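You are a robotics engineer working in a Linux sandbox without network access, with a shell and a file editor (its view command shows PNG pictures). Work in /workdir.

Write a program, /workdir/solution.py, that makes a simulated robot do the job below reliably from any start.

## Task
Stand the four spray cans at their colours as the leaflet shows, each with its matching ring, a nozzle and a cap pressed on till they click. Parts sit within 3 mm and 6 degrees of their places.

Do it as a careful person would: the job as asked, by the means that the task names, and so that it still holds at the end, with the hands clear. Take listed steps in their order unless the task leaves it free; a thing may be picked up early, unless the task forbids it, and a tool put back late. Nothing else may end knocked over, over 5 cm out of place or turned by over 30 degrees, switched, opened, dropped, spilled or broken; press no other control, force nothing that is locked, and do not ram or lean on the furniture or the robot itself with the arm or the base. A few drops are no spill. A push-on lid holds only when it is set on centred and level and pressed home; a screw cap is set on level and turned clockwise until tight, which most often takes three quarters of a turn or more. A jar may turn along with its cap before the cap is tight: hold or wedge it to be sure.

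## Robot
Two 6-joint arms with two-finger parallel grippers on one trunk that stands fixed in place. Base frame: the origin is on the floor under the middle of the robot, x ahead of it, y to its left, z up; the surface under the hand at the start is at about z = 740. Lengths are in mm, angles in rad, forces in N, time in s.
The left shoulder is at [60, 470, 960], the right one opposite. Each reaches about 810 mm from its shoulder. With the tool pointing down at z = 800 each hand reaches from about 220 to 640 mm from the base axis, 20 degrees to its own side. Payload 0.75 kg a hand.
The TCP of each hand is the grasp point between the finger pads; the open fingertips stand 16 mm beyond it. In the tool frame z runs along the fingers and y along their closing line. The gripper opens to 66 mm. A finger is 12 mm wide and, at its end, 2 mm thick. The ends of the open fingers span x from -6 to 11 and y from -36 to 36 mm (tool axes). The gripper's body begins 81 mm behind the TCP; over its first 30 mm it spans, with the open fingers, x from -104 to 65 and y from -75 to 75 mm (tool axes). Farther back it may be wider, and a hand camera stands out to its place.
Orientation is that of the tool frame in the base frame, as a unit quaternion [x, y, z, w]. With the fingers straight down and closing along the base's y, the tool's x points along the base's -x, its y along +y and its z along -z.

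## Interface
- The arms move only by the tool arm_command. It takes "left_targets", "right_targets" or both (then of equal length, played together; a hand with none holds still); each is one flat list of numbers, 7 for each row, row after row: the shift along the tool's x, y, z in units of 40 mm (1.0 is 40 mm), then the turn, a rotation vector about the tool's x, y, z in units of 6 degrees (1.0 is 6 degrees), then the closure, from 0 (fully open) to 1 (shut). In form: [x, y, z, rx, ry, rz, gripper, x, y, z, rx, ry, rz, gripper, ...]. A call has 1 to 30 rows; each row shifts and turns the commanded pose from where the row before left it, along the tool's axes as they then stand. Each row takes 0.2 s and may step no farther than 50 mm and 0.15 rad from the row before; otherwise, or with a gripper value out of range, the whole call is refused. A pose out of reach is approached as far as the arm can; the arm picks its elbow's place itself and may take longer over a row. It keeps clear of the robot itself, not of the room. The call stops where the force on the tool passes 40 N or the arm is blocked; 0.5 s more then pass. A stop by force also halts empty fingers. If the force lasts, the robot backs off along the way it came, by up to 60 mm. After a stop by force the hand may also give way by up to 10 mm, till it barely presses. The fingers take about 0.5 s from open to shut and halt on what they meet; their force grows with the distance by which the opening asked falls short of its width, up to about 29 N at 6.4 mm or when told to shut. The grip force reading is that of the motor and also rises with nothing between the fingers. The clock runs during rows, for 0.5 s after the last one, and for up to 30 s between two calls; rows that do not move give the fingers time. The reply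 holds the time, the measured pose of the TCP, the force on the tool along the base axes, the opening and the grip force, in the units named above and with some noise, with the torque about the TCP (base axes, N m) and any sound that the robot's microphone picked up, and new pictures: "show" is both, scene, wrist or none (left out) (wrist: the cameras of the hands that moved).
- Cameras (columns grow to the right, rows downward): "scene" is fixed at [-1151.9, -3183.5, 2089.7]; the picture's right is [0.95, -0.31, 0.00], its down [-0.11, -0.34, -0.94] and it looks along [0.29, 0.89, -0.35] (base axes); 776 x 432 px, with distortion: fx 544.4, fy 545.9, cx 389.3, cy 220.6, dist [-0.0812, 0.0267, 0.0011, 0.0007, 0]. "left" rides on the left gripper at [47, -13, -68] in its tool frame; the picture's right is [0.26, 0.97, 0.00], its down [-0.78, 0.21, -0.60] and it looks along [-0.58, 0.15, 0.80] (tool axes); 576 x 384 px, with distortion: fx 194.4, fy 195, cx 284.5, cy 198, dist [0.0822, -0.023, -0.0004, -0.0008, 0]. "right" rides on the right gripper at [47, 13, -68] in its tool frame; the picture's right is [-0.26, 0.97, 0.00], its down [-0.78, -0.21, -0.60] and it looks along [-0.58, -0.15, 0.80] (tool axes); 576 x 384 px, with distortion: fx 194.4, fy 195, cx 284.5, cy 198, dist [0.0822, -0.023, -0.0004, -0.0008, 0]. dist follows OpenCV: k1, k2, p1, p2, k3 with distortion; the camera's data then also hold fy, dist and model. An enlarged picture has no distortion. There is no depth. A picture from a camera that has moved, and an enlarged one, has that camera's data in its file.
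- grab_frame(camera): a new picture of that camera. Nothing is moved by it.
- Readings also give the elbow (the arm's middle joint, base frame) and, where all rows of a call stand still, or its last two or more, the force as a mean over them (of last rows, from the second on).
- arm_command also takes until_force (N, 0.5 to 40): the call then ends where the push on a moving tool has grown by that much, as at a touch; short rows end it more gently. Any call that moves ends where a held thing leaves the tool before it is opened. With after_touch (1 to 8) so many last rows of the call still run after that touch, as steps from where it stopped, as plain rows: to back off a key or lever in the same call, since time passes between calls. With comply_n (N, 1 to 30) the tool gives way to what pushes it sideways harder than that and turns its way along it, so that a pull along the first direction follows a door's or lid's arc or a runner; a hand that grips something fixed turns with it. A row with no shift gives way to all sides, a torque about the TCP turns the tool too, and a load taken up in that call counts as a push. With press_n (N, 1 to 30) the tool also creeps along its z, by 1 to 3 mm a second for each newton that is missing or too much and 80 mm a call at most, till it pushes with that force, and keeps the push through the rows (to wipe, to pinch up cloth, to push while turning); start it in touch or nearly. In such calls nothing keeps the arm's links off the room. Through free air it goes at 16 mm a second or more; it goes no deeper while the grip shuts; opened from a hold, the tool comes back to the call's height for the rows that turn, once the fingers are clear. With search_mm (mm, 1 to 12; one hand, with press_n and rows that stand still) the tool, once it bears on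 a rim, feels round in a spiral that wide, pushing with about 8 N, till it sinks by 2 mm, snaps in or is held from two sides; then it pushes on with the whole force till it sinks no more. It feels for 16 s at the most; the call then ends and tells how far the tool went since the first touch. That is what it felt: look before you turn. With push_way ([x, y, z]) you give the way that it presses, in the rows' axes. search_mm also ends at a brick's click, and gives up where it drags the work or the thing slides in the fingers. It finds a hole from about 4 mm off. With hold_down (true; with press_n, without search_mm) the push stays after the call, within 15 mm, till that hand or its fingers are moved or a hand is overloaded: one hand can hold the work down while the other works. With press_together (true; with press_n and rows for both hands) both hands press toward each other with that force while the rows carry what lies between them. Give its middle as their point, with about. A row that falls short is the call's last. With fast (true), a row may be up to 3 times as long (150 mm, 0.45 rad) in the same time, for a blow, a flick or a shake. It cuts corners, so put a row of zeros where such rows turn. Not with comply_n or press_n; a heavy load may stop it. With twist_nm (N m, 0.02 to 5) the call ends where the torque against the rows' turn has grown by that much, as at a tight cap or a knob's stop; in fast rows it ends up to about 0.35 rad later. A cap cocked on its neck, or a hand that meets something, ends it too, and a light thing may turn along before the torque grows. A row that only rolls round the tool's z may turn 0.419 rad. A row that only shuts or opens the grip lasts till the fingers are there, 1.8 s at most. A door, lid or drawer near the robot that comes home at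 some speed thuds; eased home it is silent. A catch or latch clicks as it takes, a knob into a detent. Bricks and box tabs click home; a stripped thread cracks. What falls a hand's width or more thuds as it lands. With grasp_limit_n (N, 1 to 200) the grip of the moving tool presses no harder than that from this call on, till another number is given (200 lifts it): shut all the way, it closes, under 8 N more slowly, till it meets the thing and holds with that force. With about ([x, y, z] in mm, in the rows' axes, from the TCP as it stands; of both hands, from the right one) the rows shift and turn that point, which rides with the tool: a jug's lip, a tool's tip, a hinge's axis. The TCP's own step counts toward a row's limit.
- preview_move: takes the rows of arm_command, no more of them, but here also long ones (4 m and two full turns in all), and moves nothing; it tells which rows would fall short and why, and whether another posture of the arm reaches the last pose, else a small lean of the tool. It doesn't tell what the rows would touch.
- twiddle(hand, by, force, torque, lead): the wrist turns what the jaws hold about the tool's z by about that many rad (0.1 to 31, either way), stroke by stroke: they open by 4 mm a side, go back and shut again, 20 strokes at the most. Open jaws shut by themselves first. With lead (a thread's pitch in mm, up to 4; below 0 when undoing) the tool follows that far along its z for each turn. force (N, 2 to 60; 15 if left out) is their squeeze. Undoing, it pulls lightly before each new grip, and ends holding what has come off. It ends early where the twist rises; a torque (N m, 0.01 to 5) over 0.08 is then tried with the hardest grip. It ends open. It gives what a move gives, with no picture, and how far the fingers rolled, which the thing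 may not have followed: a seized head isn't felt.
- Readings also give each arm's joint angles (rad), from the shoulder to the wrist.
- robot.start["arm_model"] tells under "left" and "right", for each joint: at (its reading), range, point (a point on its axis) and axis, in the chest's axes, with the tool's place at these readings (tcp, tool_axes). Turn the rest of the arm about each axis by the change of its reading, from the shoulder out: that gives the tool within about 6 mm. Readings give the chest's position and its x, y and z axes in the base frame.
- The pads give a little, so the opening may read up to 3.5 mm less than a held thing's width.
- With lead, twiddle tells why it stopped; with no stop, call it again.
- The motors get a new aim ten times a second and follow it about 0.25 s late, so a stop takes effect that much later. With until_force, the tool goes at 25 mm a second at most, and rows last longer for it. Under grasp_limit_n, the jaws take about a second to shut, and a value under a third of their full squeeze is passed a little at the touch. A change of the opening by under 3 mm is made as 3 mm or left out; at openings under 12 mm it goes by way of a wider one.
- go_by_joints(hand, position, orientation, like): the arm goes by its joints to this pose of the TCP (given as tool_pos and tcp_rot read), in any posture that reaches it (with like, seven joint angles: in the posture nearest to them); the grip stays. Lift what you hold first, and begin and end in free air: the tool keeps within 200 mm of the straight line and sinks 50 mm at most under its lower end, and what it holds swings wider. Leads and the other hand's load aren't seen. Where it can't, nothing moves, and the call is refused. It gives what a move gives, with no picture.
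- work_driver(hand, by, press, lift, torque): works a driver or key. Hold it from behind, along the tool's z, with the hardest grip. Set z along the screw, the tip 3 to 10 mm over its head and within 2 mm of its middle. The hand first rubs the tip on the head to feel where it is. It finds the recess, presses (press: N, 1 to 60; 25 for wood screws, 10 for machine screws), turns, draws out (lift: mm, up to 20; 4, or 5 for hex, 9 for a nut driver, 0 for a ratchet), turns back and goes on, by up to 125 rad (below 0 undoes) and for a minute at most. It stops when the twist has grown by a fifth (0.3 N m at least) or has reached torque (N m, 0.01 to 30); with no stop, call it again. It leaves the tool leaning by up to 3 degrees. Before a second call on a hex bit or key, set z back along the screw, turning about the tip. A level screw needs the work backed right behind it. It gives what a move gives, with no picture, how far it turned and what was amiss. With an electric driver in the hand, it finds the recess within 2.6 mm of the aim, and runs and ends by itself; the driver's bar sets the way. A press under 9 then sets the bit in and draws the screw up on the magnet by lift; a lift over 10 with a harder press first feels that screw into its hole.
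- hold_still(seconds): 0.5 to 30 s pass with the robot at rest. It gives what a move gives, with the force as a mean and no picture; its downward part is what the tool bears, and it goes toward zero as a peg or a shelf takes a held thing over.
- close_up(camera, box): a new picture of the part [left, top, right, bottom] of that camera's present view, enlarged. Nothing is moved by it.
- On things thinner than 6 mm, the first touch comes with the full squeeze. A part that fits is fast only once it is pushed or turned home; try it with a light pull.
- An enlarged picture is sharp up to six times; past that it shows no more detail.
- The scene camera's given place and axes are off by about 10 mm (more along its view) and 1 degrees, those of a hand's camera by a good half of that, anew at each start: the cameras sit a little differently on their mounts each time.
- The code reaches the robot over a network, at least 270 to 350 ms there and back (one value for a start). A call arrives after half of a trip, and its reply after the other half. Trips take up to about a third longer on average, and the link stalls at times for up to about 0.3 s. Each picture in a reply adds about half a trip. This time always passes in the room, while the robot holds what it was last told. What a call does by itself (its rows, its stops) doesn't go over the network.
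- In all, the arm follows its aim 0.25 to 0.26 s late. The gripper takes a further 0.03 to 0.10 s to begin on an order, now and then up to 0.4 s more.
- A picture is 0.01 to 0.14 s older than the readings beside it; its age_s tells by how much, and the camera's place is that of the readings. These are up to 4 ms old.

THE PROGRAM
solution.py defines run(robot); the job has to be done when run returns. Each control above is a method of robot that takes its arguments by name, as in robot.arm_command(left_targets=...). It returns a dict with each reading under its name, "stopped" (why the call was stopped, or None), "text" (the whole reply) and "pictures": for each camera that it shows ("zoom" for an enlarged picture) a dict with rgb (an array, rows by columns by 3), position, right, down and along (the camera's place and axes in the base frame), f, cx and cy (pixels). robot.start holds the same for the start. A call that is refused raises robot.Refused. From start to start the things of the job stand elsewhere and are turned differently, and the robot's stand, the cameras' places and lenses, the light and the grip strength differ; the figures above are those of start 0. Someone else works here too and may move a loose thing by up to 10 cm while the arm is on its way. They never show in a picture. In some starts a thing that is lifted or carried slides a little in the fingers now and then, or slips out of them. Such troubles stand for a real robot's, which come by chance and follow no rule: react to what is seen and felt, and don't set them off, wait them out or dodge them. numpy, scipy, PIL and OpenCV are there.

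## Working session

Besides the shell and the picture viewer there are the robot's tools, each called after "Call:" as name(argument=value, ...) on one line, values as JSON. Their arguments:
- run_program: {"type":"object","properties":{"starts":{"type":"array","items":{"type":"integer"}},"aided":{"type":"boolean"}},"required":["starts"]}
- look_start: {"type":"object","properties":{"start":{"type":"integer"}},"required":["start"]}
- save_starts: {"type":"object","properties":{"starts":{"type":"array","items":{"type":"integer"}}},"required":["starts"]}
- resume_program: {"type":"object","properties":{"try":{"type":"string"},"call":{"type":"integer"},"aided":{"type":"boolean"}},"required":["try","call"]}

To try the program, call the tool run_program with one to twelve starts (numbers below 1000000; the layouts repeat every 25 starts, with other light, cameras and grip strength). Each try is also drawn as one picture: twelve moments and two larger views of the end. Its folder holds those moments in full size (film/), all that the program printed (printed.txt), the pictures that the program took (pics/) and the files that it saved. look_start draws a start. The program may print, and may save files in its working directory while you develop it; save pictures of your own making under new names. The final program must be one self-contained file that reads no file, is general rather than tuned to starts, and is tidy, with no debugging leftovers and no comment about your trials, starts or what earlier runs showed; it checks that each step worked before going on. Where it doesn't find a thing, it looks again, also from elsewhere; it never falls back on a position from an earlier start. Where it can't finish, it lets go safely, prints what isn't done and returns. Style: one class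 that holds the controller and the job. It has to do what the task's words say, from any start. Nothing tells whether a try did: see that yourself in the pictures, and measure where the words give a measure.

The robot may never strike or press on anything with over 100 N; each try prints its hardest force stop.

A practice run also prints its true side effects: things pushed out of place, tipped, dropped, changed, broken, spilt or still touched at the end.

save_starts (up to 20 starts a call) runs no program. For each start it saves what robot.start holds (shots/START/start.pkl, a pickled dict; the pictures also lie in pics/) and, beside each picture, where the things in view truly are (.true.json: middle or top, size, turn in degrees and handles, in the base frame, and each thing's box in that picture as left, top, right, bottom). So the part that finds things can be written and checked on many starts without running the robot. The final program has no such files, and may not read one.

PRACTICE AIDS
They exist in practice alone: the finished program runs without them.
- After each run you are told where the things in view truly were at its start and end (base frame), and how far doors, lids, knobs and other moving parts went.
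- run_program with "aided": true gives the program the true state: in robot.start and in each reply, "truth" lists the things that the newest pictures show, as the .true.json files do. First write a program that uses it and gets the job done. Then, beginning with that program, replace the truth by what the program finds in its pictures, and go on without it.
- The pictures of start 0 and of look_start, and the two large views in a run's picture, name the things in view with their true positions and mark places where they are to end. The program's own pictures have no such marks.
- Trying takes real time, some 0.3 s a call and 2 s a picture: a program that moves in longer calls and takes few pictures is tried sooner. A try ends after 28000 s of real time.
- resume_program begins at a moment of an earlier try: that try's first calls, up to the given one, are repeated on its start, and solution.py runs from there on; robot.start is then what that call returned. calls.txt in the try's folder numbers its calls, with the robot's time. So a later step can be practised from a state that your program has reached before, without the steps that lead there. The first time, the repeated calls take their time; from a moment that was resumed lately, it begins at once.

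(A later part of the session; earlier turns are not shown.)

Call:
run_program(starts=[1,3,5,6,10,11,13,14], aided=true)

```text
start 1: the program ran to its end; ended at 1021 s after 579 calls; force stops 0; side effects: none; picture: runs/014_start1/film.png
truly, at the start (base frame, mm): can stand middle [490.0, 50.0, 764.0], turned -90.0 degrees; red spray can middle [462.0, 301.0, 813.0], turned 25.0 degrees; yellow spray can middle [535.0, 403.0, 813.0], turned -58.0 degrees; green spray can middle [552.0, 315.0, 813.0], turned -179.0 degrees; blue spray can middle [378.0, 363.0, 813.0], turned -72.0 degrees; red colour ring middle [385.0, 9.0, 754.0], turned -90.0 degrees; white nozzle middle [308.0, 140.0, 755.0], turned -90.0 degrees; black safety cap middle [400.0, -223.0, 763.0], turned 42.0 degrees; yellow colour ring middle [341.0, 250.0, 754.0], turned -39.0 degrees; white nozzle middle [326.0, 105.0, 755.0], turned -50.0 degrees; black safety cap middle [419.0, -308.0, 763.0], turned -5.0 degrees; green colour ring middle [370.0, -73.0, 754.0], turned -134.0 degrees; white nozzle middle [308.0, 20.0, 755.0], turned -90.0 degrees; black safety cap middle [503.0, -214.0, 763.0], turned 100.0 degrees; blue colour ring middle [385.0, 92.0, 754.0], turned -90.0 degrees; white nozzle middle [308.0, -40.0, 755.0], turned -90.0 degrees
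truly, at the end (base frame, mm): can stand middle [490.0, 50.0, 764.0], turned -90.0 degrees; red spray can middle [500.0, 170.0, 823.0], turned -6.0 degrees; yellow spray can middle [500.0, 90.0, 823.0], turned -90.0 degrees; green spray can middle [500.0, 10.0, 823.0], turned 91.0 degrees; blue spray can middle [499.0, -71.0, 823.0], turned -133.0 degrees; red colour ring middle [500.0, 170.0, 870.0], turned -71.0 degrees; black safety cap middle [499.0, -71.0, 890.0], turned -1.0 degrees; yellow colour ring middle [500.0, 90.0, 870.0], turned 8.0 degrees; black safety cap middle [500.0, 170.0, 890.0], turned 65.0 degrees; green colour ring middle [500.0, 10.0, 870.0], turned -155.0 degrees; black safety cap middle [500.0, 10.0, 890.0], turned -178.0 degrees; blue colour ring middle [499.0, -71.0, 870.0], turned -122.0 degrees; black safety cap middle [500.0, 90.0, 890.0], turned 144.0 degrees
stacks {'red': 4, 'yellow': 4, 'green': 4, 'blue': 4} cpu 49

start 3: the program ran to its end; ended at 1546 s after 871 calls; force stops 0; side effects: none; picture: runs/014_start3/film.png
truly, at the start (base frame, mm): can stand middle [587.0, -47.0, 764.0], turned -89.0 degrees; red spray can middle [445.0, 204.0, 813.0], turned -112.0 degrees; yellow spray can middle [584.0, 432.0, 766.0], turned -176.0 degrees; green spray can middle [659.0, 194.0, 813.0], turned 167.0 degrees; blue spray can middle [480.0, 324.0, 813.0], turned -43.0 degrees; red colour ring middle [482.0, -90.0, 754.0], turned -89.0 degrees; white nozzle middle [413.0, 39.0, 755.0], turned 78.0 degrees; black safety cap middle [493.0, -296.0, 763.0], turned 56.0 degrees; yellow colour ring middle [451.0, 115.0, 754.0], turned -111.0 degrees; white nozzle middle [429.0, -43.0, 755.0], turned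 -94.0 degrees; black safety cap middle [528.0, -429.0, 763.0], turned -25.0 degrees; green colour ring middle [496.0, -208.0, 754.0], turned -94.0 degrees; white nozzle middle [405.0, -79.0, 755.0], turned -89.0 degrees; black safety cap middle [679.0, -308.0, 763.0], turned -140.0 degrees; blue colour ring middle [481.0, -7.0, 754.0], turned -89.0 degrees; white nozzle middle [406.0, -139.0, 755.0], turned -89.0 degrees
truly, at the end (base frame, mm): can stand middle [578.0, -56.0, 764.0], turned -89.0 degrees; red spray can middle [585.0, 64.0, 823.0], turned 165.0 degrees; yellow spray can middle [669.0, 0.0, 786.0], turned -143.0 degrees; green spray can middle [588.0, -96.0, 823.0], turned 176.0 degrees; blue spray can middle [589.0, -176.0, 823.0], turned -74.0 degrees; red colour ring middle [585.0, 64.0, 870.0], turned -83.0 degrees; black safety cap middle [732.0, 0.0, 762.0], turned 91.0 degrees; yellow colour ring middle [712.0, 0.0, 770.0], turned -64.0 degrees; black safety cap middle [588.0, -96.0, 890.0], turned -14.0 degrees; green colour ring middle [588.0, -96.0, 870.0], turned -35.0 degrees; black safety cap middle [579.0, -19.0, 773.0], turned -152.0 degrees; blue colour ring middle [589.0, -176.0, 870.0], turned -107.0 degrees; white nozzle middle [589.0, -176.0, 890.0], turned -87.0 degrees; black safety cap middle [585.0, 64.0, 890.0], turned -178.0 degrees
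stacks {'red': 4, 'yellow': 3, 'green': 4, 'blue': 3} cpu 112

start 5: the program ran to its end; ended at 1063 s after 606 calls; force stops 0; side effects: none; picture: runs/014_start5/film.png
truly, at the start (base frame, mm): can stand middle [541.0, -49.0, 764.0], turned -92.0 degrees; red spray can middle [512.0, 182.0, 813.0], turned 154.0 degrees; yellow spray can middle [561.0, 325.0, 813.0], turned 55.0 degrees; green spray can middle [593.0, 157.0, 813.0], turned 96.0 degrees; blue spray can middle [433.0, 238.0, 813.0], turned 164.0 degrees; red colour ring middle [434.0, -86.0, 754.0], turned -92.0 degrees; white nozzle middle [362.0, 47.0, 755.0], turned -92.0 degrees; black safety cap middle [395.0, -240.0, 763.0], turned -102.0 degrees; yellow colour ring middle [425.0, 126.0, 754.0], turned 75.0 degrees; white nozzle middle [376.0, -8.0, 755.0], turned 46.0 degrees; black safety cap middle [481.0, -401.0, 763.0], turned -106.0 degrees; green colour ring middle [432.0, -169.0, 754.0], turned -92.0 degrees; white nozzle middle [358.0, -73.0, 755.0], turned -92.0 degrees; black safety cap middle [575.0, -264.0, 763.0], turned -32.0 degrees; blue colour ring middle [437.0, -3.0, 754.0], turned -92.0 degrees; white nozzle middle [356.0, -133.0, 755.0], turned -92.0 degrees
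truly, at the end (base frame, mm): can stand middle [541.0, -49.0, 764.0], turned -92.0 degrees; red spray can middle [555.0, 71.0, 823.0], turned 72.0 degrees; yellow spray can middle [552.0, -9.0, 823.0], turned 74.0 degrees; green spray can middle [549.0, -89.0, 823.0], turned 105.0 degrees; blue spray can middle [546.0, -169.0, 823.0], turned 143.0 degrees; red colour ring middle [555.0, 71.0, 870.0], turned -73.0 degrees; yellow colour ring middle [552.0, -9.0, 870.0], turned 103.0 degrees; black safety cap middle [546.0, -169.0, 890.0], turned -127.0 degrees; green colour ring middle [549.0, -89.0, 870.0], turned -34.0 degrees; black safety cap middle [552.0, -9.0, 890.0], turned -84.0 degrees; blue colour ring middle [546.0, -169.0, 870.0], turned -112.0 degrees; black safety cap middle [549.0, -89.0, 890.0], turned 131.0 degrees
stacks {'red': 4, 'yellow': 4, 'green': 4, 'blue': 4} cpu 51

start 6: the program ran to its end; ended at 858 s after 499 calls; force stops 0; side effects: none; picture: runs/014_start6/film.png
truly, at the start (base frame, mm): can stand middle [440.0, 50.0, 764.0], turned -90.0 degrees; red spray can middle [304.0, 248.0, 813.0], turned 104.0 degrees; yellow spray can middle [449.0, 540.0, 766.0], turned -1.0 degrees; green spray can middle [453.0, 262.0, 813.0], turned -172.0 degrees; blue spray can middle [349.0, 428.0, 813.0], turned -150.0 degrees; red colour ring middle [335.0, 9.0, 754.0], turned -90.0 degrees; black safety cap middle [293.0, -225.0, 763.0], turned 23.0 degrees; yellow colour ring middle [335.0, 175.0, 754.0], turned -90.0 degrees; black safety cap middle [405.0, -271.0, 763.0], turned -136.0 degrees; green colour ring middle [324.0, -67.0, 754.0], turned -36.0 degrees; black safety cap middle [433.0, -169.0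, 763.0], turned 110.0 degrees; blue colour ring middle [335.0, 92.0, 754.0], turned -90.0 degrees; black safety cap middle [440.0, -356.0, 759.0], turned -21.0 degrees; custom can board middle [370.0, 50.0, 744.0], turned -90.0 degrees; custom can leaflet middle [664.0, 70.0, 873.0], turned -89.0 degrees
truly, at the end (base frame, mm): can stand middle [440.0, 50.0, 764.0], turned -90.0 degrees; red spray can middle [449.0, 170.0, 823.0], turned 94.0 degrees; yellow spray can middle [450.0, 89.0, 823.0], turned -95.0 degrees; green spray can middle [449.0, 9.0, 823.0], turned 138.0 degrees; blue spray can middle [390.0, -186.0, 774.0], turned 72.0 degrees; red colour ring middle [449.0, 170.0, 870.0], turned -91.0 degrees; yellow colour ring middle [450.0, 89.0, 870.0], turned -118.0 degrees; black safety cap middle [450.0, 89.0, 890.0], turned -137.0 degrees; green colour ring middle [449.0, 9.0, 870.0], turned -26.0 degrees; black safety cap middle [408.0, -243.0, 763.0], turned 119.0 degrees; blue colour ring middle [335.0, 92.0, 754.0], turned -90.0 degrees; black safety cap middle [449.0, 170.0, 890.0], turned 129.0 degrees
stacks {'red': 4, 'yellow': 4, 'green': 4, 'blue': 0} cpu 53

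start 10: the program ran to its end; ended at 1536 s after 845 calls; force stops 0; side effects: none; picture: runs/014_start10/film.png
truly, at the start (base frame, mm): can stand middle [591.0, -48.0, 764.0], turned -91.0 degrees; red spray can middle [527.0, 199.0, 813.0], turned -91.0 degrees; yellow spray can middle [594.0, 448.0, 766.0], turned -179.0 degrees; green spray can middle [654.0, 231.0, 813.0], turned -119.0 degrees; blue spray can middle [435.0, 374.0, 805.0], turned 175.0 degrees; red colour ring middle [466.0, -87.0, 754.0], turned -107.0 degrees; white nozzle middle [419.0, 36.0, 755.0], turned 115.0 degrees; black safety cap middle [449.0, -322.0, 763.0], turned 39.0 degrees; yellow colour ring middle [444.0, 121.0, 754.0], turned -33.0 degrees; white nozzle middle [410.0, -13.0, 755.0], turned -91.0 degrees; black safety cap middle [526.0, -360.0, 763.0], turned -68.0 degrees; green colour ring middle [458.0, -209.0, 754.0], turned 63.0 degrees; white nozzle middle [408.0, -73.0, 755.0], turned -91.0 degrees; black safety cap middle [639.0, -300.0, 763.0], turned -19.0 degrees; blue colour ring middle [487.0, -3.0, 754.0], turned -91.0 degrees; white nozzle middle [407.0, -133.0, 755.0], turned -91.0 degrees
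truly, at the end (base frame, mm): can stand middle [595.0, -41.0, 764.0], turned -92.0 degrees; red spray can middle [609.0, 79.0, 823.0], turned -53.0 degrees; yellow spray can middle [606.0, -1.0, 823.0], turned 63.0 degrees; green spray can middle [697.0, -154.0, 766.0], turned -1.0 degrees; blue spray can middle [482.0, -231.0, 774.0], turned 18.0 degrees; red colour ring middle [609.0, 79.0, 870.0], turned -64.0 degrees; white nozzle middle [606.0, -1.0, 890.0], turned -87.0 degrees; black safety cap middle [609.0, 79.0, 890.0], turned 25.0 degrees; yellow colour ring middle [606.0, -1.0, 870.0], turned -57.0 degrees; white nozzle middle [609.0, 79.0, 890.0], turned -92.0 degrees; black safety cap middle [526.0, -360.0, 763.0], turned -68.0 degrees; green colour ring middle [431.0, -218.0, 754.0], turned 63.0 degrees; white nozzle middle [408.0, -73.0, 755.0], turned -91.0 degrees; black safety cap middle [606.0, -1.0, 890.0], turned 35.0 degrees; blue colour ring middle [487.0, -3.0, 754.0], turned -91.0 degrees; white nozzle middle [407.0, -133.0, 755.0], turned -91.0 degrees
stacks {'red': 4, 'yellow': 4, 'green': 0, 'blue': 0} cpu 134

start 11: the program ran to its end; ended at 1143 s after 650 calls; force stops 0; side effects: none; picture: runs/014_start11/film.png
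truly, at the start (base frame, mm): can stand middle [532.0, -57.0, 764.0], turned -91.0 degrees; red spray can middle [347.0, 163.0, 813.0], turned 66.0 degrees; yellow spray can middle [481.0, 276.0, 813.0], turned 108.0 degrees; green spray can middle [526.0, 170.0, 813.0], turned 172.0 degrees; blue spray can middle [343.0, 434.0, 766.0], turned 180.0 degrees; red colour ring middle [385.0, -91.0, 754.0], turned -90.0 degrees; white nozzle middle [308.0, 40.0, 755.0], turned -90.0 degrees; black safety cap middle [371.0, -319.0, 763.0], turned -80.0 degrees; yellow colour ring middle [385.0, 75.0, 754.0], turned -90.0 degrees; white nozzle middle [318.0, -15.0, 755.0], turned 29.0 degrees; black safety cap middle [420.0, -375.0, 763.0], turned -90.0 degrees; green colour ring middle [366.0, -210.0, 754.0], turned -62.0 degrees; white nozzle middle [316.0, -90.0, 755.0], turned -57.0 degrees; black safety cap middle [568.0, -292.0, 763.0], turned -19.0 degrees; blue colour ring middle [408.0, -6.0, 754.0], turned 95.0 degrees; white nozzle middle [308.0, -140.0, 755.0], turned -90.0 degrees
truly, at the end (base frame, mm): can stand middle [532.0, -57.0, 764.0], turned -91.0 degrees; red spray can middle [543.0, 63.0, 823.0], turned 36.0 degrees; yellow spray can middle [542.0, -17.0, 823.0], turned 108.0 degrees; green spray can middle [542.0, -97.0, 823.0], turned 82.0 degrees; blue spray can middle [541.0, -177.0, 823.0], turned 7.0 degrees; red colour ring middle [543.0, 63.0, 870.0], turned -89.0 degrees; white nozzle middle [543.0, 63.0, 890.0], turned -91.0 degrees; black safety cap middle [543.0, 63.0, 890.0], turned -59.0 degrees; yellow colour ring middle [542.0, -17.0, 870.0], turned -129.0 degrees; white nozzle middle [496.0, -86.0, 766.0], turned -33.0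 degrees; black safety cap middle [420.0, -375.0, 763.0], turned -90.0 degrees; green colour ring middle [542.0, -97.0, 870.0], turned -37.0 degrees; white nozzle middle [542.0, -17.0, 890.0], turned -88.0 degrees; black safety cap middle [542.0, -17.0, 890.0], turned 22.0 degrees; blue colour ring middle [541.0, -177.0, 870.0], turned 35.0 degrees; white nozzle middle [534.0, -91.0, 893.0], turned -104.0 degrees
stacks {'red': 4, 'yellow': 4, 'green': 2, 'blue': 2} cpu 76

start 13: the program ran to its end; ended at 1441 s after 864 calls; force stops 0; side effects: none; picture: runs/014_start13/film.png
truly, at the start (base frame, mm): can stand middle [497.0, -96.0, 764.0], turned -90.0 degrees; red spray can middle [381.0, 142.0, 813.0], turned 87.0 degrees; yellow spray can middle [411.0, 340.0, 805.0], turned -156.0 degrees; green spray can middle [553.0, 220.0, 813.0], turned 153.0 degrees; blue spray can middle [418.0, 239.0, 813.0], turned -90.0 degrees; red colour ring middle [392.0, -137.0, 754.0], turned -90.0 degrees; white nozzle middle [315.0, -6.0, 755.0], turned -90.0 degrees; black safety cap middle [361.0, -356.0, 763.0], turned -149.0 degrees; yellow colour ring middle [392.0, 29.0, 754.0], turned -90.0 degrees; white nozzle middle [331.0, -66.0, 755.0], turned 55.0 degrees; black safety cap middle [465.0, -435.0, 763.0], turned 94.0 degrees; green colour ring middle [392.0, -220.0, 754.0], turned -90.0 degrees; white nozzle middle [315.0, -126.0, 755.0], turned -90.0 degrees; black safety cap middle [506.0, -305.0, 763.0], turned -41.0 degrees; blue colour ring middle [392.0, -54.0, 754.0], turned -90.0 degrees; white nozzle middle [315.0, -186.0, 755.0], turned -90.0 degrees
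truly, at the end (base frame, mm): can stand middle [498.0, -96.0, 764.0], turned -90.0 degrees; red spray can middle [508.0, 24.0, 823.0], turned 59.0 degrees; yellow spray can middle [507.0, -56.0, 823.0], turned 134.0 degrees; green spray can middle [507.0, -136.0, 823.0], turned 63.0 degrees; blue spray can middle [508.0, -216.0, 823.0], turned -153.0 degrees; red colour ring middle [508.0, 24.0, 870.0], turned -67.0 degrees; white nozzle middle [508.0, 24.0, 890.0], turned -88.0 degrees; black safety cap middle [507.0, -56.0, 890.0], turned 142.0 degrees; yellow colour ring middle [507.0, -56.0, 870.0], turned -111.0 degrees; white nozzle middle [283.0, -42.0, 756.0], turned -83.0 degrees; black safety cap middle [465.0, -435.0, 763.0], turned 94.0 degrees; green colour ring middle [507.0, -136.0, 870.0], turned -122.0 degrees; black safety cap middle [508.0, 24.0, 890.0], turned -41.0 degrees; blue colour ring middle [508.0, -216.0, 870.0], turned -136.0 degrees; black safety cap middle [507.0, -136.0, 890.0], turned -27.0 degrees
stacks {'red': 4, 'yellow': 4, 'green': 4, 'blue': 2} cpu 82

start 14: the program ran to its end; ended at 1361 s after 816 calls; force stops 0; side effects: none; picture: runs/014_start14/film.png
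truly, at the start (base frame, mm): can stand middle [588.0, 57.0, 764.0], turned -89.0 degrees; red spray can middle [473.0, 266.0, 813.0], turned 61.0 degrees; yellow spray can middle [613.0, 410.0, 813.0], turned -4.0 degrees; green spray can middle [570.0, 294.0, 813.0], turned -60.0 degrees; blue spray can middle [477.0, 543.0, 766.0], turned 2.0 degrees; red colour ring middle [483.0, 14.0, 754.0], turned -89.0 degrees; white nozzle middle [404.0, 143.0, 755.0], turned -89.0 degrees; black safety cap middle [477.0, -197.0, 763.0], turned -4.0 degrees; yellow colour ring middle [480.0, 180.0, 754.0], turned -89.0 degrees; white nozzle middle [405.0, 83.0, 755.0], turned -89.0 degrees; black safety cap middle [564.0, -277.0, 763.0], turned 97.0 degrees; green colour ring middle [456.0, -100.0, 754.0], turned -144.0 degrees; white nozzle middle [411.0, 32.0, 755.0], turned 56.0 degrees; black safety cap middle [628.0, -207.0, 763.0], turned -160.0 degrees; blue colour ring middle [482.0, 97.0, 754.0], turned -89.0 degrees; white nozzle middle [408.0, -37.0, 755.0], turned -89.0 degrees
truly, at the end (base frame, mm): can stand middle [587.0, 57.0, 764.0], turned -89.0 degrees; red spray can middle [594.0, 177.0, 823.0], turned 88.0 degrees; yellow spray can middle [659.0, 155.0, 781.0], turned -110.0 degrees; green spray can middle [598.0, 17.0, 823.0], turned -49.0 degrees; blue spray can middle [600.0, -62.0, 823.0], turned 34.0 degrees; red colour ring middle [594.0, 177.0, 870.0], turned -59.0 degrees; white nozzle middle [594.0, 177.0, 890.0], turned -89.0 degrees; black safety cap middle [600.0, -62.0, 890.0], turned -23.0 degrees; yellow colour ring middle [480.0, 180.0, 754.0], turned -89.0 degrees; white nozzle middle [401.0, 85.0, 755.0], turned -87.0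 degrees; black safety cap middle [594.0, 177.0, 890.0], turned 146.0 degrees; green colour ring middle [598.0, 17.0, 870.0], turned -113.0 degrees; white nozzle middle [600.0, -62.0, 890.0], turned -90.0 degrees; black safety cap middle [598.0, 17.0, 890.0], turned -140.0 degrees; blue colour ring middle [600.0, -62.0, 870.0], turned -99.0 degrees; white nozzle middle [598.0, 17.0, 890.0], turned -88.0 degrees
stacks {'red': 4, 'yellow': 0, 'green': 4, 'blue': 4} cpu 90
```

```bash
cd /workdir; for s in 3 6 10 11 13 14; do echo "=== $s"; grep -E "PLAN|deliv|pick (gone|missed|turned)|NOT HOLD|heard|REFUSED|STOPPED|searched|seated|calib|missing" runs/014_start$s/log.txt | grep -v snap | awk '/NOT HOLD/{n++; if(n>1) next} !/NOT HOLD/{n=0} {print}' > /tmp/l$s.txt; wc -l /tmp/l$s.txt; grep -E "NOT HOLD|heard|STOPPED|delivered False|missed" /tmp/l$s.txt | cut -c1-160 | head -24; done
```

```text
=== 3
78 /tmp/l3.txt
[548 t997] delivered False 
   ! 590 arm_command ['heard: thud']
[591 t1093] delivered False 
[693 t1252] delivered False 
=== 6
49 /tmp/l6.txt
   ! STOPPED 119 go_by_joints stopped (right hand): the held thing left the tool; the commanded pose is now the measured one
   ! NOT HOLDING 119 right 0.0 [421.15 -68.75 878.79]
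[122 t215] delivered False 
=== 10
56 /tmp/l10.txt
   ! STOPPED 153 go_by_joints stopped (right hand): the arm was blocked; the commanded pose is now the measured one
[224 t435] delivered False 
   ! STOPPED 326 go_by_joints stopped (right hand): the arm was blocked; the commanded pose is now the measured one
[397 t748] delivered False 
[720 t1312] pick missed 
=== 11
62 /tmp/l11.txt
   ! 379 arm_command ['heard: thud']
[380 t686] delivered False 
[535 t945] delivered False 
=== 13
89 /tmp/l13.txt
   ! 418 arm_command ['heard: thud']
[419 t707] delivered False 
   ! 565 arm_command ['heard: thud']
[566 t946] delivered False 
[684 t1146] delivered False 
=== 14
71 /tmp/l14.txt
   ! STOPPED 121 go_by_joints stopped (right hand): the held thing left the tool; the commanded pose is now the measured one
   ! NOT HOLDING 121 right 0.0 [529.51 -44.16 894.32]
[124 t219] delivered False 
   ! NOT HOLDING 153 left 30.2 [615.47 409.87 888.89]
   ! STOPPED 154 go_by_joints stopped (left hand): the held thing left the tool; the commanded pose is now the measured one
   ! NOT HOLDING 154 left 0.0 [624.75 178.04 891.27]
[157 t274] delivered False 
```

```bash
cd /workdir && grep -v -E "found\?|^  lower|^  press" runs/014_start6/log.txt | sed -n '/PLAN can blue/,/PLAN ring/p' | cut -c1-170; grep -E "found\?" runs/014_start6/log.txt | tail -n +17 | head -12 | cut -c1-170; echo ====;  grep -v -E "found\?|^  lower|^  press" runs/014_start14/log.txt | awk -F'[][ ]' '{print}' | sed -n '/PLAN can blue/,/PLAN ring/p' | cut -c1-170 | head -60; sed -n 112,124p runs/014_start6/calls.txt | cut -c1-250
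```

```text
[81 t140] PLAN can blue 1.19 left 25 310 110 [349.74 422.88 746.31] [ 260.   -100.    743.91] False 
[86 t148] locate can 0.71 [0.42 0.75 0.68] [0. 0. 1.] v28
[88 t154] at part [ 0.77 -0.42  1.39] 
[90 t159] gripped 50.8 
[90 t159] pick held 
[95 t165] held can 0.52 0.47 [0.11 1.22 1.04] [0.01 0.   1.  ] v29
hover 96 t168.1 l [-0.14 -0.03  6.49] [ 0.03 -0.02  0.07] F [-0.9, 5.6, -2.3] w 50.8 32.1
[102 t180] delivered True 
   truth blue spray can [260.0, -96.0, 813.0] tilt 0 yaw -170.0
   truth blue colour ring [335.0, 92.0, 754.0] tilt 0 yaw -90.0
[102 t180] PLAN can blue 0.16 right 15 240 230 [ 260.   -100.    743.91] [448.95 -75.28 753.91] True 
[107 t188] locate socket 0.91 [ 1.28 -0.25 -1.15] [0. 0. 1.] v30
[112 t193] locate can 0.71 [0.22 0.17 0.03] [0. 0. 1.] v31
[115 t201] at part [-0.32 -0.38 -0.64] 
[117 t205] gripped 50.8 
[117 t205] pick held 
   ! 119 go_by_joints ['stopped (right hand): the held thing left the tool; the commanded pose is now the measured one']
   ! STOPPED 119 go_by_joints stopped (right hand): the held thing left the tool; the commanded pose is now the measured one
   ! NOT HOLDING 119 right 0.0 [421.15 -68.75 878.79]
[122 t215] delivered False 
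[123 t215] locate can 0.06 [-7.01  3.49  3.48] [0. 0. 1.] v32
[137 t235] searched [] 
   truth blue spray can [390.0, -186.0, 774.0] tilt 90 yaw 72.0
   truth blue colour ring [335.0, 92.0, 754.0] tilt 0 yaw -90.0
[137 t235] PLAN can yellow 2.76 left 50 0 90 [447.75 469.38 764.51] [449.33  84.72 753.91] True 
[141 t246] locate socket 0.67 [ 1.48 -1.36  0.79] [0. 0. 1.] v39
[146 t253] locate can 0.53 [-1.05  0.2   0.4 ] [0.03 1.   0.  ] v40
[150 t263] at part [0.84 0.62 0.31] 
[152 t267] gripped 50.8 
[152 t267] pick held 
[157 t275] held can 0.6 0.55 [-0.54  1.29  1.3 ] [0.01 0.01 1.  ] v41
hover 158 t278.0 l [-0.51  0.17 25.86] [ 0.24  0.08 -0.08] F [-2.9, 0.7, -3.4] w 50.8 31.8
[167 t295] delivered True 
[168 t295] locate can 0.68 [0.87 0.31 0.56] [0. 0. 1.] v42
[168 t295] seated [0.87 0.31 0.56] 
   truth yellow spray can [450.0, 89.0, 823.0] tilt 0 yaw -94.0
   truth yellow colour ring [335.0, 175.0, 754.0] tilt 0 yaw -90.0
[168 t295] PLAN can red 0.03 left 5 320 130 [304.02 243.13 745.93] [449.52 164.72 753.91] True 
[172 t301] locate socket 0.79 [ 1.01 -0.18  0.7 ] [0. 0. 1.] v43
[177 t307] locate can 0.65 [ 0.75 -0.09  1.17] [0. 0. 1.] v44
[179 t312] at part [ 0.57  0.48 -0.21] 
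[181 t317] gripped 51.2 
[181 t317] pick held 
[186 t323] held can 0.62 0.57 [0.89 0.27 0.94] [0.02 0.01 1.  ] v45
hover 189 t329.1 l [-0.93 -0.58 27.52] [-0.03  0.03 -0.1 ] F [-2.3, 1.2, -2.9] w 51.2 32.2
[194 t337] held can 0.63 0.58 [ 0.37 -0.04 -0.02] [ 0.01 -0.01  1.  ] v46
hover 195 t339.5 l [-1.02  0.55 27.64] [ 0.21  0.23 -0.07] F [-2.3, 1.7, -3.0] w 51.2 31.7
[204 t357] delivered True 
[205 t357] locate can 0.61 [0.25 0.74 1.03] [0. 0. 1.] v47
[205 t357] seated [0.25 0.74 1.03] 
   truth red spray can [450.0, 171.0, 823.0] tilt 0 yaw 94.0
   truth red colour ring [335.0, 9.0, 754.0] tilt 0 yaw -90.0
[205 t357] PLAN ring green 4.21 left 25 300 130 [323.17 -71.86 746.27] [450.87   4.27 860.91] True 
[137 t235] found? can blue [ 382. -194.] 0.44 [ 326.5  -170.33  770.42] [ 0.95 -0.31  0.  ] 
====
[84 t146] PLAN can blue 3.86 left 56 0 140 [481.26 475.69 765.63] [ 400.  -140.   748.2] False 
[89 t154] locate can 0.6 [1.1  0.83 0.58] [-0.04  1.    0.  ] v28
[91 t159] at part [-0.16  0.86  1.48] 
[93 t164] gripped 50.8 
[93 t164] pick held 
[98 t171] held can 0.64 0.58 [ 1.68 -0.86 -0.12] [0.   0.01 1.  ] v29
hover 99 t173.8 l [ 0.52 -0.48  6.15] [-0.07 -0.37 -0.02] F [1.4, -4.4, -3.1] w 50.8 32.9
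[104 t184] delivered True 
   truth blue spray can [397.0, -140.0, 813.0] tilt 0 yaw -120.0
   truth blue colour ring [482.0, 97.0, 754.0] tilt 0 yaw -89.0
[104 t184] PLAN can blue 3.14 right 56 200 240 [ 400.  -140.   748.2] [602.09 -63.49 758.2 ] True 
[109 t191] locate socket 1.04 [ 0.54  2.31 -0.01] [0. 0. 1.] v30
[114 t198] locate can 0.69 [-1.92  3.16  0.16] [0. 0. 1.] v31
[117 t205] at part [-0.59  0.17 -1.28] 
[119 t210] gripped 50.5 
[119 t210] pick held 
   ! 121 go_by_joints ['stopped (right hand): the held thing left the tool; the commanded pose is now the measured one']
   ! STOPPED 121 go_by_joints stopped (right hand): the held thing left the tool; the commanded pose is now the measured one
   ! NOT HOLDING 121 right 0.0 [529.51 -44.16 894.32]
[124 t219] delivered False 
[125 t219] locate can 0.28 [-4.42 13.64  0.8 ] [ 0.16 -0.07  0.99] v32
[139 t239] searched [] 
   truth blue spray can [434.0, 78.0, 774.0] tilt 90 yaw 152.0
[139 t239] PLAN can yellow 2.03 left 38 20 140 [614.72 408.38 748.82] [599.2   96.49 758.2 ] True 
[143 t248] locate socket 0.96 [ 0.45 -0.01  0.25] [0. 0. 1.] v39
[148 t254] locate can 0.74 [ 0.6  -0.11  0.87] [0. 0. 1.] v40
[150 t259] at part [-0.26 -0.75 -0.2 ] 
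[152 t263] gripped 50.8 
[152 t263] pick held 
   ! NOT HOLDING 153 left 30.2 [615.47 409.87 888.89]
   ! 154 go_by_joints ['stopped (left hand): the held thing left the tool; the commanded pose is now the measured one']
   ! STOPPED 154 go_by_joints stopped (left hand): the held thing left the tool; the commanded pose is now the measured one
   ! NOT HOLDING 154 left 0.0 [624.75 178.04 891.27]
[157 t274] delivered False 
[158 t274] locate can 0.16 [ 1.62  5.12 -0.29] [ 0.11 -0.02  0.99] v41
[221 t362] searched [('can', 'yellow', 1)] 
   truth yellow spray can [659.0, 155.0, 782.0] tilt 75 yaw -107.0
   truth yellow colour ring [480.0, 180.0, 754.0] tilt 0 yaw -89.0
[221 t362] PLAN can red 1.2 left 32 300 150 [475.32 263.93 748.47] [597.75 176.47 758.2 ] True 
[225 t380] locate socket 1.01 [ 0.28 -0.26  0.36] [0. 0. 1.] v72
[230 t386] locate can 0.73 [-0.08  1.21  0.63] [0. 0. 1.] v73
[232 t392] at part [ 0.91 -1.01  0.59] 
[234 t396] gripped 50.8 
[234 t396] pick held 
[238 t401] held can 0.63 0.58 [ 3.61 -0.32  5.96] [-0.03  0.01  1.  ] v74
hover 239 t403.9 l [-0.14  0.97 28.87] [-0.05 -0.02 -0.09] F [-3.7, 2.4, -2.5] w 50.8 32.9
[250 t425] delivered True 
[251 t425] locate can 0.72 [-0.52 -0.48  0.69] [0. 0. 1.] v75
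[251 t425] seated [-0.52 -0.48  0.69] 
   truth red spray can [595.0, 177.0, 823.0] tilt 0 yaw 89.0
   truth red colour ring [484.0, 14.0, 754.0] tilt 0 yaw -89.0
[251 t425] PLAN can blue 8.04 left 50 0 130 [404.71  19.45 775.25] [ 400.  -140.   748.2] False 
[256 t432] locate can 0.59 [ 2.23 -0.14 -1.7 ] [0.47 0.88 0.  ] v76
[258 t438] at part [-0.42  0.2   0.61] 
[260 t442] gripped 50.8 
[260 t442] pick held 
[261 t443] REFUSED swing [-1.12  0.83  1.    0.44  0.49 -0.57] 
[265 t452] held can 0.58 0.53 [ 1.01 -0.72  0.45] [-0.01  0.01  1.  ] v77
hover 266 t454.9 l [-0.15  0.64  5.24] [ 0.28 -0.18  0.06] F [-2.4, 6.2, -2.6] w 50.8 33.0
[271 t465] delivered True 
112 193.6 s close_up
113 197.4 s arm_command
114 199.3 s arm_command
115 201.1 s arm_command
116 203.1 s arm_command
117 205.4 s arm_command
118 207.0 s go_by_joints
119 208.9 s go_by_joints
120 210.2 s arm_command
121 212.2 s arm_command
122 215.4 s arm_command
123 215.7 s close_up
124 218.0 s go_by_joints
```

```bash
cd /workdir && cat > seg.sh <<'E'
#!/bin/bash
# seg.sh run from to : log lines between two call numbers
awk -v a=$2 -v b=$3 'match($0,/^\[[0-9]+ /){n=substr($0,2,RLENGTH-2)+0} n>=a&&n<=b' runs/$1/log.txt | grep -v -E "${4:-found\?|truth|outlet}" | cut -c1-165
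E
chmod +x seg.sh; ./seg.sh 014_start11 335 381; echo; ./seg.sh 014_start13 370 420 "found\?|truth|outlet|^  lower"
```

```text
[349 t631] delivered True 
[350 t631] locate ring 0.75 [ 0.33 -0.21  0.23] [0. 0. 1.] v62
[350 t631] seated [ 0.33 -0.21  0.23] 
[350 t631] PLAN nozzle yellow 8.63 right 44 200 200 [327.39 -13.43 746.42] [551.71 -15.78 880.95] True 
[355 t640] locate nozzle 0.84 [-0.99  0.5   0.46] [0. 0. 1.] v63
[359 t648] at part [ 0.58 -0.16  0.25] 
[361 t653] gripped 13.7 
[361 t653] pick held 
[366 t661] held nozzle 0.58 0.55 [-3.24  0.33  0.07] [0.   0.01 1.  ] v64
[366 t661] target 0.66 [ 0.16 -0.3   0.4 ] v64
hover 368 t665.9 r [0.14 0.32 9.87] [ 0.01 -0.08  0.1 ] F [1.0, -0.5, -0.1] w 13.7 26.4
  lower 369 t667.9 r [-0.05  0.67  6.24] [ 0.38 -0.26 -0.14] F [1.6, 1.4, 0.3] w 13.7 26.9
  lower 370 t669.7 r [1.41 1.05 6.21] [ 0.25 -0.79  0.38] F [-3.5, -3.5, 2.8] w 13.7 27.0
  lower 371 t671.5 r [0.74 0.95 5.95] [ 0.21 -0.56  0.38] F [-2.4, -2.0, 3.4] w 13.7 26.9
  press 8 372 t673.0 r [-0.47 -0.38  0.  ] [ 0.24 -0.18  0.18] F [-2.1, -2.1, 5.2] w 13.7 27.1
  press 12 373 t674.5 r [-0.55 -0.85  0.49] [0.14 0.06 0.04] F [-4.8, -6.0, 6.2] w 13.7 27.1
  press 16 374 t675.9 r [-0.34 -0.44  0.36] [ 0.11  0.11 -0.22] F [-5.1, -4.3, 8.7] w 13.7 27.0
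  press 20 375 t677.4 r [-0.19 -0.34  0.4 ] [-0.02  0.28 -0.25] F [-4.4, -6.1, 11.9] w 13.7 26.9
  press 25 376 t678.8 r [-0.09 -0.24  0.4 ] [-0.02  0.28 -0.25] F [-4.2, -3.9, 14.4] w 13.7 27.0
  press 30 377 t680.3 r [-0.18 -0.14  0.32] [ 0.04  0.29 -0.1 ] F [0.8, -0.3, 19.4] w 13.7 27.1
   ! 379 arm_command ['heard: thud']
[380 t686] delivered False 
[381 t686] locate nozzle 0.16 [ 1.33 -1.02  4.72] [ 0.01 -0.    1.  ] v65

[370 t627] gripped 13.6 
[370 t627] pick held 
[374 t632] held nozzle 0.64 0.6 [-0.31  0.05 -0.14] [0.01 0.01 1.  ] v59
[374 t632] target 0.57 [-0.19 -1.18 -0.29] v59
hover 378 t639.9 l [ 0.22  0.56 10.84] [0.06 0.04 0.04] F [4.6, -5.3, 0.5] w 13.7 33.3
  press 8 382 t646.8 l [-1.84  1.58 -0.17] [0.18 0.27 0.32] F [-4.9, 6.9, 0.4] w 13.7 32.8
  press 12 383 t648.1 l [-0.73  0.28 -0.28] [0.04 0.19 0.29] F [-5.3, 5.3, 4.7] w 13.7 33.4
  press 16 384 t649.5 l [-0.03 -0.73 -1.67] [0.34 0.34 0.22] F [-0.6, -1.3, 10.0] w 13.7 33.4
  press 20 385 t651.0 l [-0.24 -0.34 -2.74] [ 0.21  0.49 -0.06] F [-0.1, -0.3, 12.4] w 13.7 33.1
   ! 386 arm_command ['heard: snap']
  press 25 386 t652.4 l [-0.26  0.19 -5.73] [0.38 0.59 0.36] F [1.8, -2.3, 17.7] w 13.7 33.5
[389 t658] delivered True 
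[390 t658] locate nozzle 0.67 [0.63 0.55 0.22] [0. 0. 1.] v60
[390 t658] seated [0.63 0.55 0.22] 
[390 t658] PLAN nozzle yellow 7.02 right 25 210 210 [331.22 -66.67 746.57] [506.35 -55.35 881.51] True 
[395 t666] locate nozzle 0.87 [-0.88  0.89 -0.24] [0. 0. 1.] v61
[397 t670] at part [-1.03 -0.82  0.53] 
[399 t675] gripped 13.7 
[399 t675] pick held 
[404 t682] held nozzle 0.77 0.71 [-0.59 -1.4  -0.43] [0.   0.01 1.  ] v62
[404 t682] target 0.77 [-0.04 -0.54  0.01] v62
hover 407 t688.3 r [ 0.15  0.53 10.87] [-0.1   0.03 -0.19] F [-3.4, -4.3, -2.1] w 13.7 33.0
  press 8 411 t695.1 r [-1.8  -1.78  0.28] [-0.07  0.04  0.15] F [-5.7, -5.4, 1.3] w 13.7 33.0
  press 12 412 t696.5 r [-1.3  -0.98 -0.02] [-0.07  0.05  0.15] F [-3.9, -4.4, 4.9] w 13.7 33.1
  press 16 413 t697.9 r [-0.61 -0.27 -0.23] [-0.24  0.23  0.14] F [-6.7, -6.5, 7.3] w 13.7 32.9
  press 20 414 t699.3 r [-0.41 -0.17 -0.23] [-0.25  0.37  0.01] F [-2.1, -2.2, 12.2] w 13.7 32.7
  press 25 415 t700.7 r [ 0.3   0.33 -0.03] [-0.1   0.27  0.06] F [-7.4, -7.8, 14.9] w 13.7 32.6
  press 30 416 t702.1 r [ 0.1   0.03 -0.23] [-0.17  0.5   0.04] F [-4.4, -3.8, 17.4] w 13.7 33.1
   ! 418 arm_command ['heard: thud']
[419 t707] delivered False 
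[420 t707] locate nozzle 0.22 [-10.4  -10.37  -1.74] [0.01 0.   1.  ] v63
```

```bash
cd /workdir && cat > dev/stat.py <<'E'
import re,sys,glob,numpy as np
kind=sys.argv[1]
def vec(l,i=0): return np.array(re.findall(r'\[([-\d\. ]+)\]',l)[i].split(),float)
for f in sys.argv[2:]:
    on=False; out=[]
    for l in open(f):
        if 'PLAN' in l:
            w=l.split(); on=w[3]==kind and l.strip().endswith('True'); tag='%s %s %s L%s h%s'%(f.split('/')[1][4:],w[0][1:],w[6][0],w[7],w[9])
        if not on: continue
        if '] held' in l: cur=tag+' hm%s'%l.split()[4]
        if l.startswith('hover'): v=vec(l); cur+=' hov(%.1f %.1f)'%(v[0],v[1]); low=None; pr=[]
        if l.startswith('  lower'): v=vec(l); cur+=' (%.1f %.1f %.1f)'%tuple(v) if v[2]<8 else ''
        if l.startswith('  press'): v=vec(l); cur+=' p%s:%.1f'%(l.split()[1],v[2])+('[%.1f %.1f]'%(v[0],v[1]) if not pr else ''); pr=[1]
        if 'snap' in l: cur+=' SNAP'
        if 'delivered' in l: print(cur,l.split()[-1])
E
python3 dev/stat.py nozzle runs/013*/log.txt runs/014*/log.txt | cut -c1-200
```

```text
start2 318 l L38 h300 hm0.68 hov(-0.2 0.5) (1.2 -0.4 5.5) (2.2 -1.3 4.7) (0.6 -0.8 2.0) p8:-0.2[-0.2 0.6] p12:-0.2 p16:-0.3 p20:-0.8 SNAP p25:-3.9 True
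start2 371 r L25 h40 hm0.91 hov(0.0 -0.2) (0.1 -0.1 5.8) (0.9 0.2 3.4) p8:0.0[-1.4 -0.9] p12:-0.1 p16:-0.8 p20:-2.2 SNAP p25:-4.9 True
start2 403 l L25 h340 hm0.72 hov(-0.7 0.2) (-0.3 -0.0 4.6) (0.6 -0.5 3.7) p8:-0.5[-2.4 1.4] p12:-0.9 p16:-1.6 p20:-2.5 SNAP p25:-5.2 True
start2 436 l L5 h350 hm0.71 hov(0.0 -0.4) (0.8 -0.2 5.2) (1.2 -1.1 3.1) p8:-0.1[-0.4 0.3] p12:-0.4 p16:-0.7 p20:-2.6 SNAP p25:-5.9 True
start34 425 r L38 h210 hm0.54 hov(-0.2 -0.3) (0.2 -0.7 6.0) (1.0 0.9 6.4) (1.0 -0.1 5.5) (1.4 0.6 5.6) (1.5 0.3 5.1) p8:0.0[-1.1 -0.6] p12:0.0 p16:-0.4 p20:-2.2 SNAP p25:-5.4 True
start34 454 l L25 h150 hm0.56 hov(0.3 -0.5) (0.8 -0.1 4.2) (1.9 -1.3 3.6) p8:0.2[-1.7 0.9] p12:-0.4 p16:-2.0 p20:-3.3 SNAP p25:-5.8 True
start34 481 r L25 h200 hm0.69 hov(0.1 0.1) (0.4 0.1 5.3) (1.6 0.3 4.8) (1.4 0.7 4.3) p8:0.2[-0.9 -0.7] p12:0.1 p16:-0.0 p20:-2.1 SNAP p25:-5.1 True
start34 508 r L5 h230 hm0.69 hov(-0.6 -0.2) (0.6 0.9 5.0) (0.2 0.1 1.0) p8:0.1[-0.3 -0.2] p12:-0.1 p16:-0.7 SNAP p20:-1.9 True
start7 360 l L50 h150 hm0.84 hov(1.2 -0.8) (1.4 -0.5 3.9) p8:-0.8[-0.5 0.2] p12:-1.0 p16:-2.3 p20:-3.7 SNAP p25:-6.7 True
start7 393 r L44 h210 hm0.84 hov(-0.1 -0.6) (0.2 -0.5 7.1) (1.4 0.4 6.4) (1.1 0.3 5.5) (0.9 0.1 5.8) (1.4 1.0 6.0) p8:-0.1[-1.1 -1.1] p12:-0.2 p16:-1.7 p20:-2.3 SNAP p25:-5.2 True
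start7 423 l L44 h160 hm0.9 hov(0.5 -0.5) (0.2 -0.3 5.1) (1.2 -0.8 4.1) (1.0 -0.6 2.0) p8:-0.0[-1.3 0.2] p12:-0.2 p16:-0.9 SNAP p20:-4.1 True
start7 454 l L32 h160 hm0.98 hov(0.4 -0.1) (-0.2 -0.6 5.3) (0.9 -0.6 4.5) (2.3 -1.8 4.0) p8:-0.7[-1.1 1.5] p12:-1.0 p16:-2.6 p20:-3.9 SNAP p25:-6.9 True
start8 344 l L44 h150 hm0.69 hov(0.4 0.4) (0.5 1.1 5.9) (1.6 -0.4 4.8) (1.1 0.3 3.8) p8:0.1[-0.6 1.3] p12:-0.1 p16:-1.4 p20:-2.5 SNAP p25:-5.6 True
start8 374 l L32 h150 hm0.75 hov(-0.4 0.1) (-0.3 0.7 5.3) (0.4 -0.8 4.5) (0.4 -0.7 4.4) (0.4 -1.1 4.3) p8:-0.4[-1.1 1.4] p12:-0.5 p16:-2.1 SNAP p20:-6.1 True
start8 402 r L32 h200 hm0.94 hov(-0.6 0.3) (0.4 -0.2 6.2) (0.9 -0.3 5.2) (1.2 0.1 4.0) (0.9 0.2 4.3) (1.3 0.4 4.2) p8:0.6[-1.2 -0.6] p12:0.4 p16:-0.2 p20:-1.8 SNAP p25:-5.1 True
start8 432 r L15 h210 hm0.78 hov(-0.1 -0.7) (0.0 -0.8 6.4) (0.9 0.2 4.7) (1.6 0.1 4.2) (0.5 -0.4 3.9) p8:0.2[-1.1 -0.7] p12:0.1 p16:-0.2 p20:-1.8 SNAP p25:-5.1 True
start1 318 l L44 h150 hm0.68 hov(-0.5 -0.2) (-0.4 0.2 5.3) (0.3 -1.4 4.8) (0.6 -0.8 4.3) p8:-0.1[-0.4 0.7] p12:-0.1 p16:-1.4 SNAP p20:-4.8 True
start1 349 r L25 h210 hm0.8 hov(-0.2 -0.6) (0.7 -0.8 4.7) (1.7 -0.2 4.5) (0.7 -0.5 2.8) p8:0.1[0.0 -0.4] p12:0.3 p16:0.2 p20:-0.5 SNAP p25:-3.6 True
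start1 379 l L25 h120 hm0.76 hov(-0.5 -0.3) (-1.1 -0.2 6.2) (0.0 -0.3 4.2) (1.1 -1.1 4.4) (0.5 -0.9 4.1) p8:0.3[-1.2 0.8] p12:0.4 p16:-0.3 p20:-1.8 SNAP p25:-4.9 True
start1 406 l L15 h150 hm0.71 hov(0.1 -0.0) (0.1 0.2 5.2) (1.3 -0.6 3.6) p8:0.2[-1.6 1.3] p12:0.4 p16:-0.1 p20:-1.9 SNAP p25:-4.8 True
start10 636 r L50 h220 hm0.61 hov(0.4 -0.0) (-0.2 0.9 5.5) (1.0 0.7 4.9) (0.3 -0.1 3.3) p8:-0.1[-0.0 -0.2] p12:-0.2 p16:-0.4 p20:-1.5 SNAP p25:-4.7 True
start10 668 l L44 h160 hm0.79 hov(-0.0 -0.5) (0.4 -0.1 6.0) (0.4 -0.4 4.7) (1.0 -1.0 4.5) (0.4 -0.1 4.5) p8:0.1[-0.4 0.3] p12:-0.3 p16:-0.7 p20:-1.9 SNAP p25:-5.1 True
start11 350 r L44 h200 hm0.58 hov(0.1 0.3) (-0.1 0.7 6.2) (1.4 1.1 6.2) (0.7 0.9 6.0) p8:0.0[-0.5 -0.4] p12:0.5 p16:0.4 p20:0.4 p25:0.4 p30:0.3 False
start11 446 r L44 h230 hm0.5 hov(-0.1 -0.1) (-0.4 -0.0 6.1) (0.2 0.9 6.5) (0.3 1.0 6.1) p8:-0.7[-0.1 -0.8] p12:-0.7 p16:-1.4 p20:-2.7 SNAP p25:-5.3 True
start11 473 l L38 h160 hm0.75 hov(0.4 0.0) (0.8 0.3 5.8) (0.7 -0.2 4.5) (1.5 -0.7 4.1) (1.7 -0.4 4.2) p8:-0.6[-0.7 0.8] p12:-0.3 p16:-0.9 p20:-2.0 SNAP p25:-5.3 True
start11 502 r L44 h200 hm0.36 hov(0.4 -0.5) (-0.5 0.1 6.3) (0.6 1.0 5.8) (1.1 1.1 5.8) p8:0.1[-0.4 -0.4] p12:0.5 p16:0.4 p20:0.4 p25:0.4 p30:0.1 False
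start13 360 l L32 h150 hm0.64 hov(0.2 0.6) (-0.3 0.4 4.9) (1.3 -1.5 5.2) (1.3 -0.6 4.9) p8:-0.2[-1.8 1.6] p12:-0.3 p16:-1.7 p20:-2.7 SNAP p25:-5.7 True
start13 390 r L25 h210 hm0.77 hov(0.1 0.5) (-0.2 1.1 4.8) (1.6 1.7 5.1) (0.3 1.1 4.9) p8:0.3[-1.8 -1.8] p12:-0.0 p16:-0.2 p20:-0.2 p25:-0.0 p30:-0.2 False
start13 482 r L32 h200 hm0.81 hov(0.6 -0.1) (1.9 1.1 4.5) (2.8 1.2 3.6) p8:0.6[-1.4 -0.3] p12:0.3 p16:-1.0 p20:-2.1 SNAP p25:-4.8 True
start13 512 r L15 h190 hm0.7 hov(0.3 0.6) (0.3 -0.5 4.5) (1.4 0.2 4.0) (2.6 1.2 4.1) p8:-0.0[-1.5 -1.6] p12:0.1 p16:-0.2 p20:-2.8 SNAP p25:-5.1 True
start13 541 r L5 h80 hm0.27 hov(0.7 0.1) (-0.5 0.4 0.2) p8:-0.4[-0.3 0.0] p12:-2.4 p16:-6.4 p20:-6.9 p25:-7.4 p30:-7.8 False
start13 631 r L5 h330 hm0.28 hov(-0.3 -0.0) (0.2 1.4 3.3) p8:-0.3[0.1 0.4] p12:-4.5 p16:-11.2 p20:-21.5 p25:-37.4 p30:-40.0 False
start14 567 l L50 h150 hm0.73 hov(0.1 -0.5) (0.6 0.4 4.7) (0.7 -0.3 3.3) p8:-0.3[-0.2 0.8] p12:-0.1 p16:-1.7 SNAP p20:-5.2 True
start14 615 r L44 h210 hm0.79 hov(-0.2 -0.4) (-0.7 -0.1 7.6) (1.0 0.3 6.7) (0.9 0.8 6.2) (0.9 -0.2 4.9) (1.5 0.7 5.3) (1.2 0.4 5.2) p8:0.1[-0.8 -0.7] p12:0.1 p16:-0.2 p20:-2.1 SNAP p25:-5.0 True
start14 648 l L32 h180 hm0.73 hov(-0.2 0.3) (-0.7 0.2 7.0) (0.0 0.1 4.0) (1.8 -0.2 3.7) p8:-0.1[-1.8 0.5] p12:-0.5 p16:-1.7 SNAP p20:-5.6 True
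start3 342 r L50 h210 hm0.88 hov(-0.2 0.3) (0.8 0.5 7.4) (0.6 0.5 6.5) (0.8 0.6 6.4) (0.7 0.3 6.4) p8:-0.6[-0.1 -0.6] p12:-0.5 p16:-1.5 p20:-2.7 SNAP p25:-5.3 True
start3 397 l L44 h150 hm0.74 hov(-0.0 0.1) (-0.2 0.1 6.2) (0.2 0.0 5.6) (0.5 -0.9 5.4) p8:-0.6[-0.8 1.6] p12:-0.6 p16:-2.2 SNAP p20:-6.0 True
start3 426 r L38 h200 hm0.95 hov(-0.2 0.5) (1.3 -0.5 4.8) (2.2 0.2 4.0) p8:0.5[-1.2 -0.8] p12:0.1 p16:-1.4 p20:-1.9 SNAP p25:-5.1 True
start3 455 r L25 h200 hm0.71 hov(-0.1 -0.4) (0.9 -0.3 5.0) (0.4 -0.7 3.1) p8:0.3[-1.2 -0.5] p12:0.2 p16:0.2 p20:-0.3 SNAP p25:-3.4 True
start5 356 l L50 h130 hm0.61 hov(0.2 -0.4) (0.4 -0.3 4.3) (1.4 -1.4 3.7) p8:-0.4[-0.4 0.6] p12:-0.6 p16:-2.3 SNAP p20:-5.7 True
start5 382 l L32 h160 hm0.69 hov(-0.1 0.2) (-0.7 0.1 4.6) (0.9 -0.9 5.0) (0.9 -0.4 5.1) p8:-0.8[-1.4 0.6] p12:-0.9 p16:-1.4 p20:-3.3 SNAP p25:-6.2 True
start5 414 r L32 h210 hm1.02 hov(0.2 -0.2) (1.1 0.4 7.2) (1.7 0.6 5.2) (1.8 0.8 3.9) p8:0.2[-1.2 -1.2] p12:0.2 p16:-0.4 p20:-1.2 SNAP p25:-3.9 True
start5 444 r L15 h220 hm0.77 hov(0.3 0.6) (0.4 -0.1 5.2) (0.6 0.0 1.7) p8:0.3[-1.2 -0.5] p12:0.2 p16:0.2 p20:0.0 SNAP p25:-2.9 True
start6 292 r L25 h230 hm0.85 hov(-0.3 -0.2) (-0.2 -0.0 4.8) (0.6 0.6 3.5) p8:0.6[-0.5 -1.0] p12:0.5 p16:0.1 p20:-1.5 SNAP p25:-5.2 True
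start6 331 l L15 h150 hm0.53 hov(0.4 -0.3) (0.1 0.1 4.8) (0.4 0.3 2.2) p8:0.1[-0.3 0.1] p12:0.1 p16:0.1 p20:-0.4 SNAP p25:-3.6 True
start6 358 l L5 h130 hm0.61 hov(0.2 0.6) (0.6 0.4 5.2) (1.3 -0.2 3.8) p8:-0.1[-0.9 0.6] p12:-0.3 p16:-0.8 p20:-1.4 SNAP p25:-4.3 True
```

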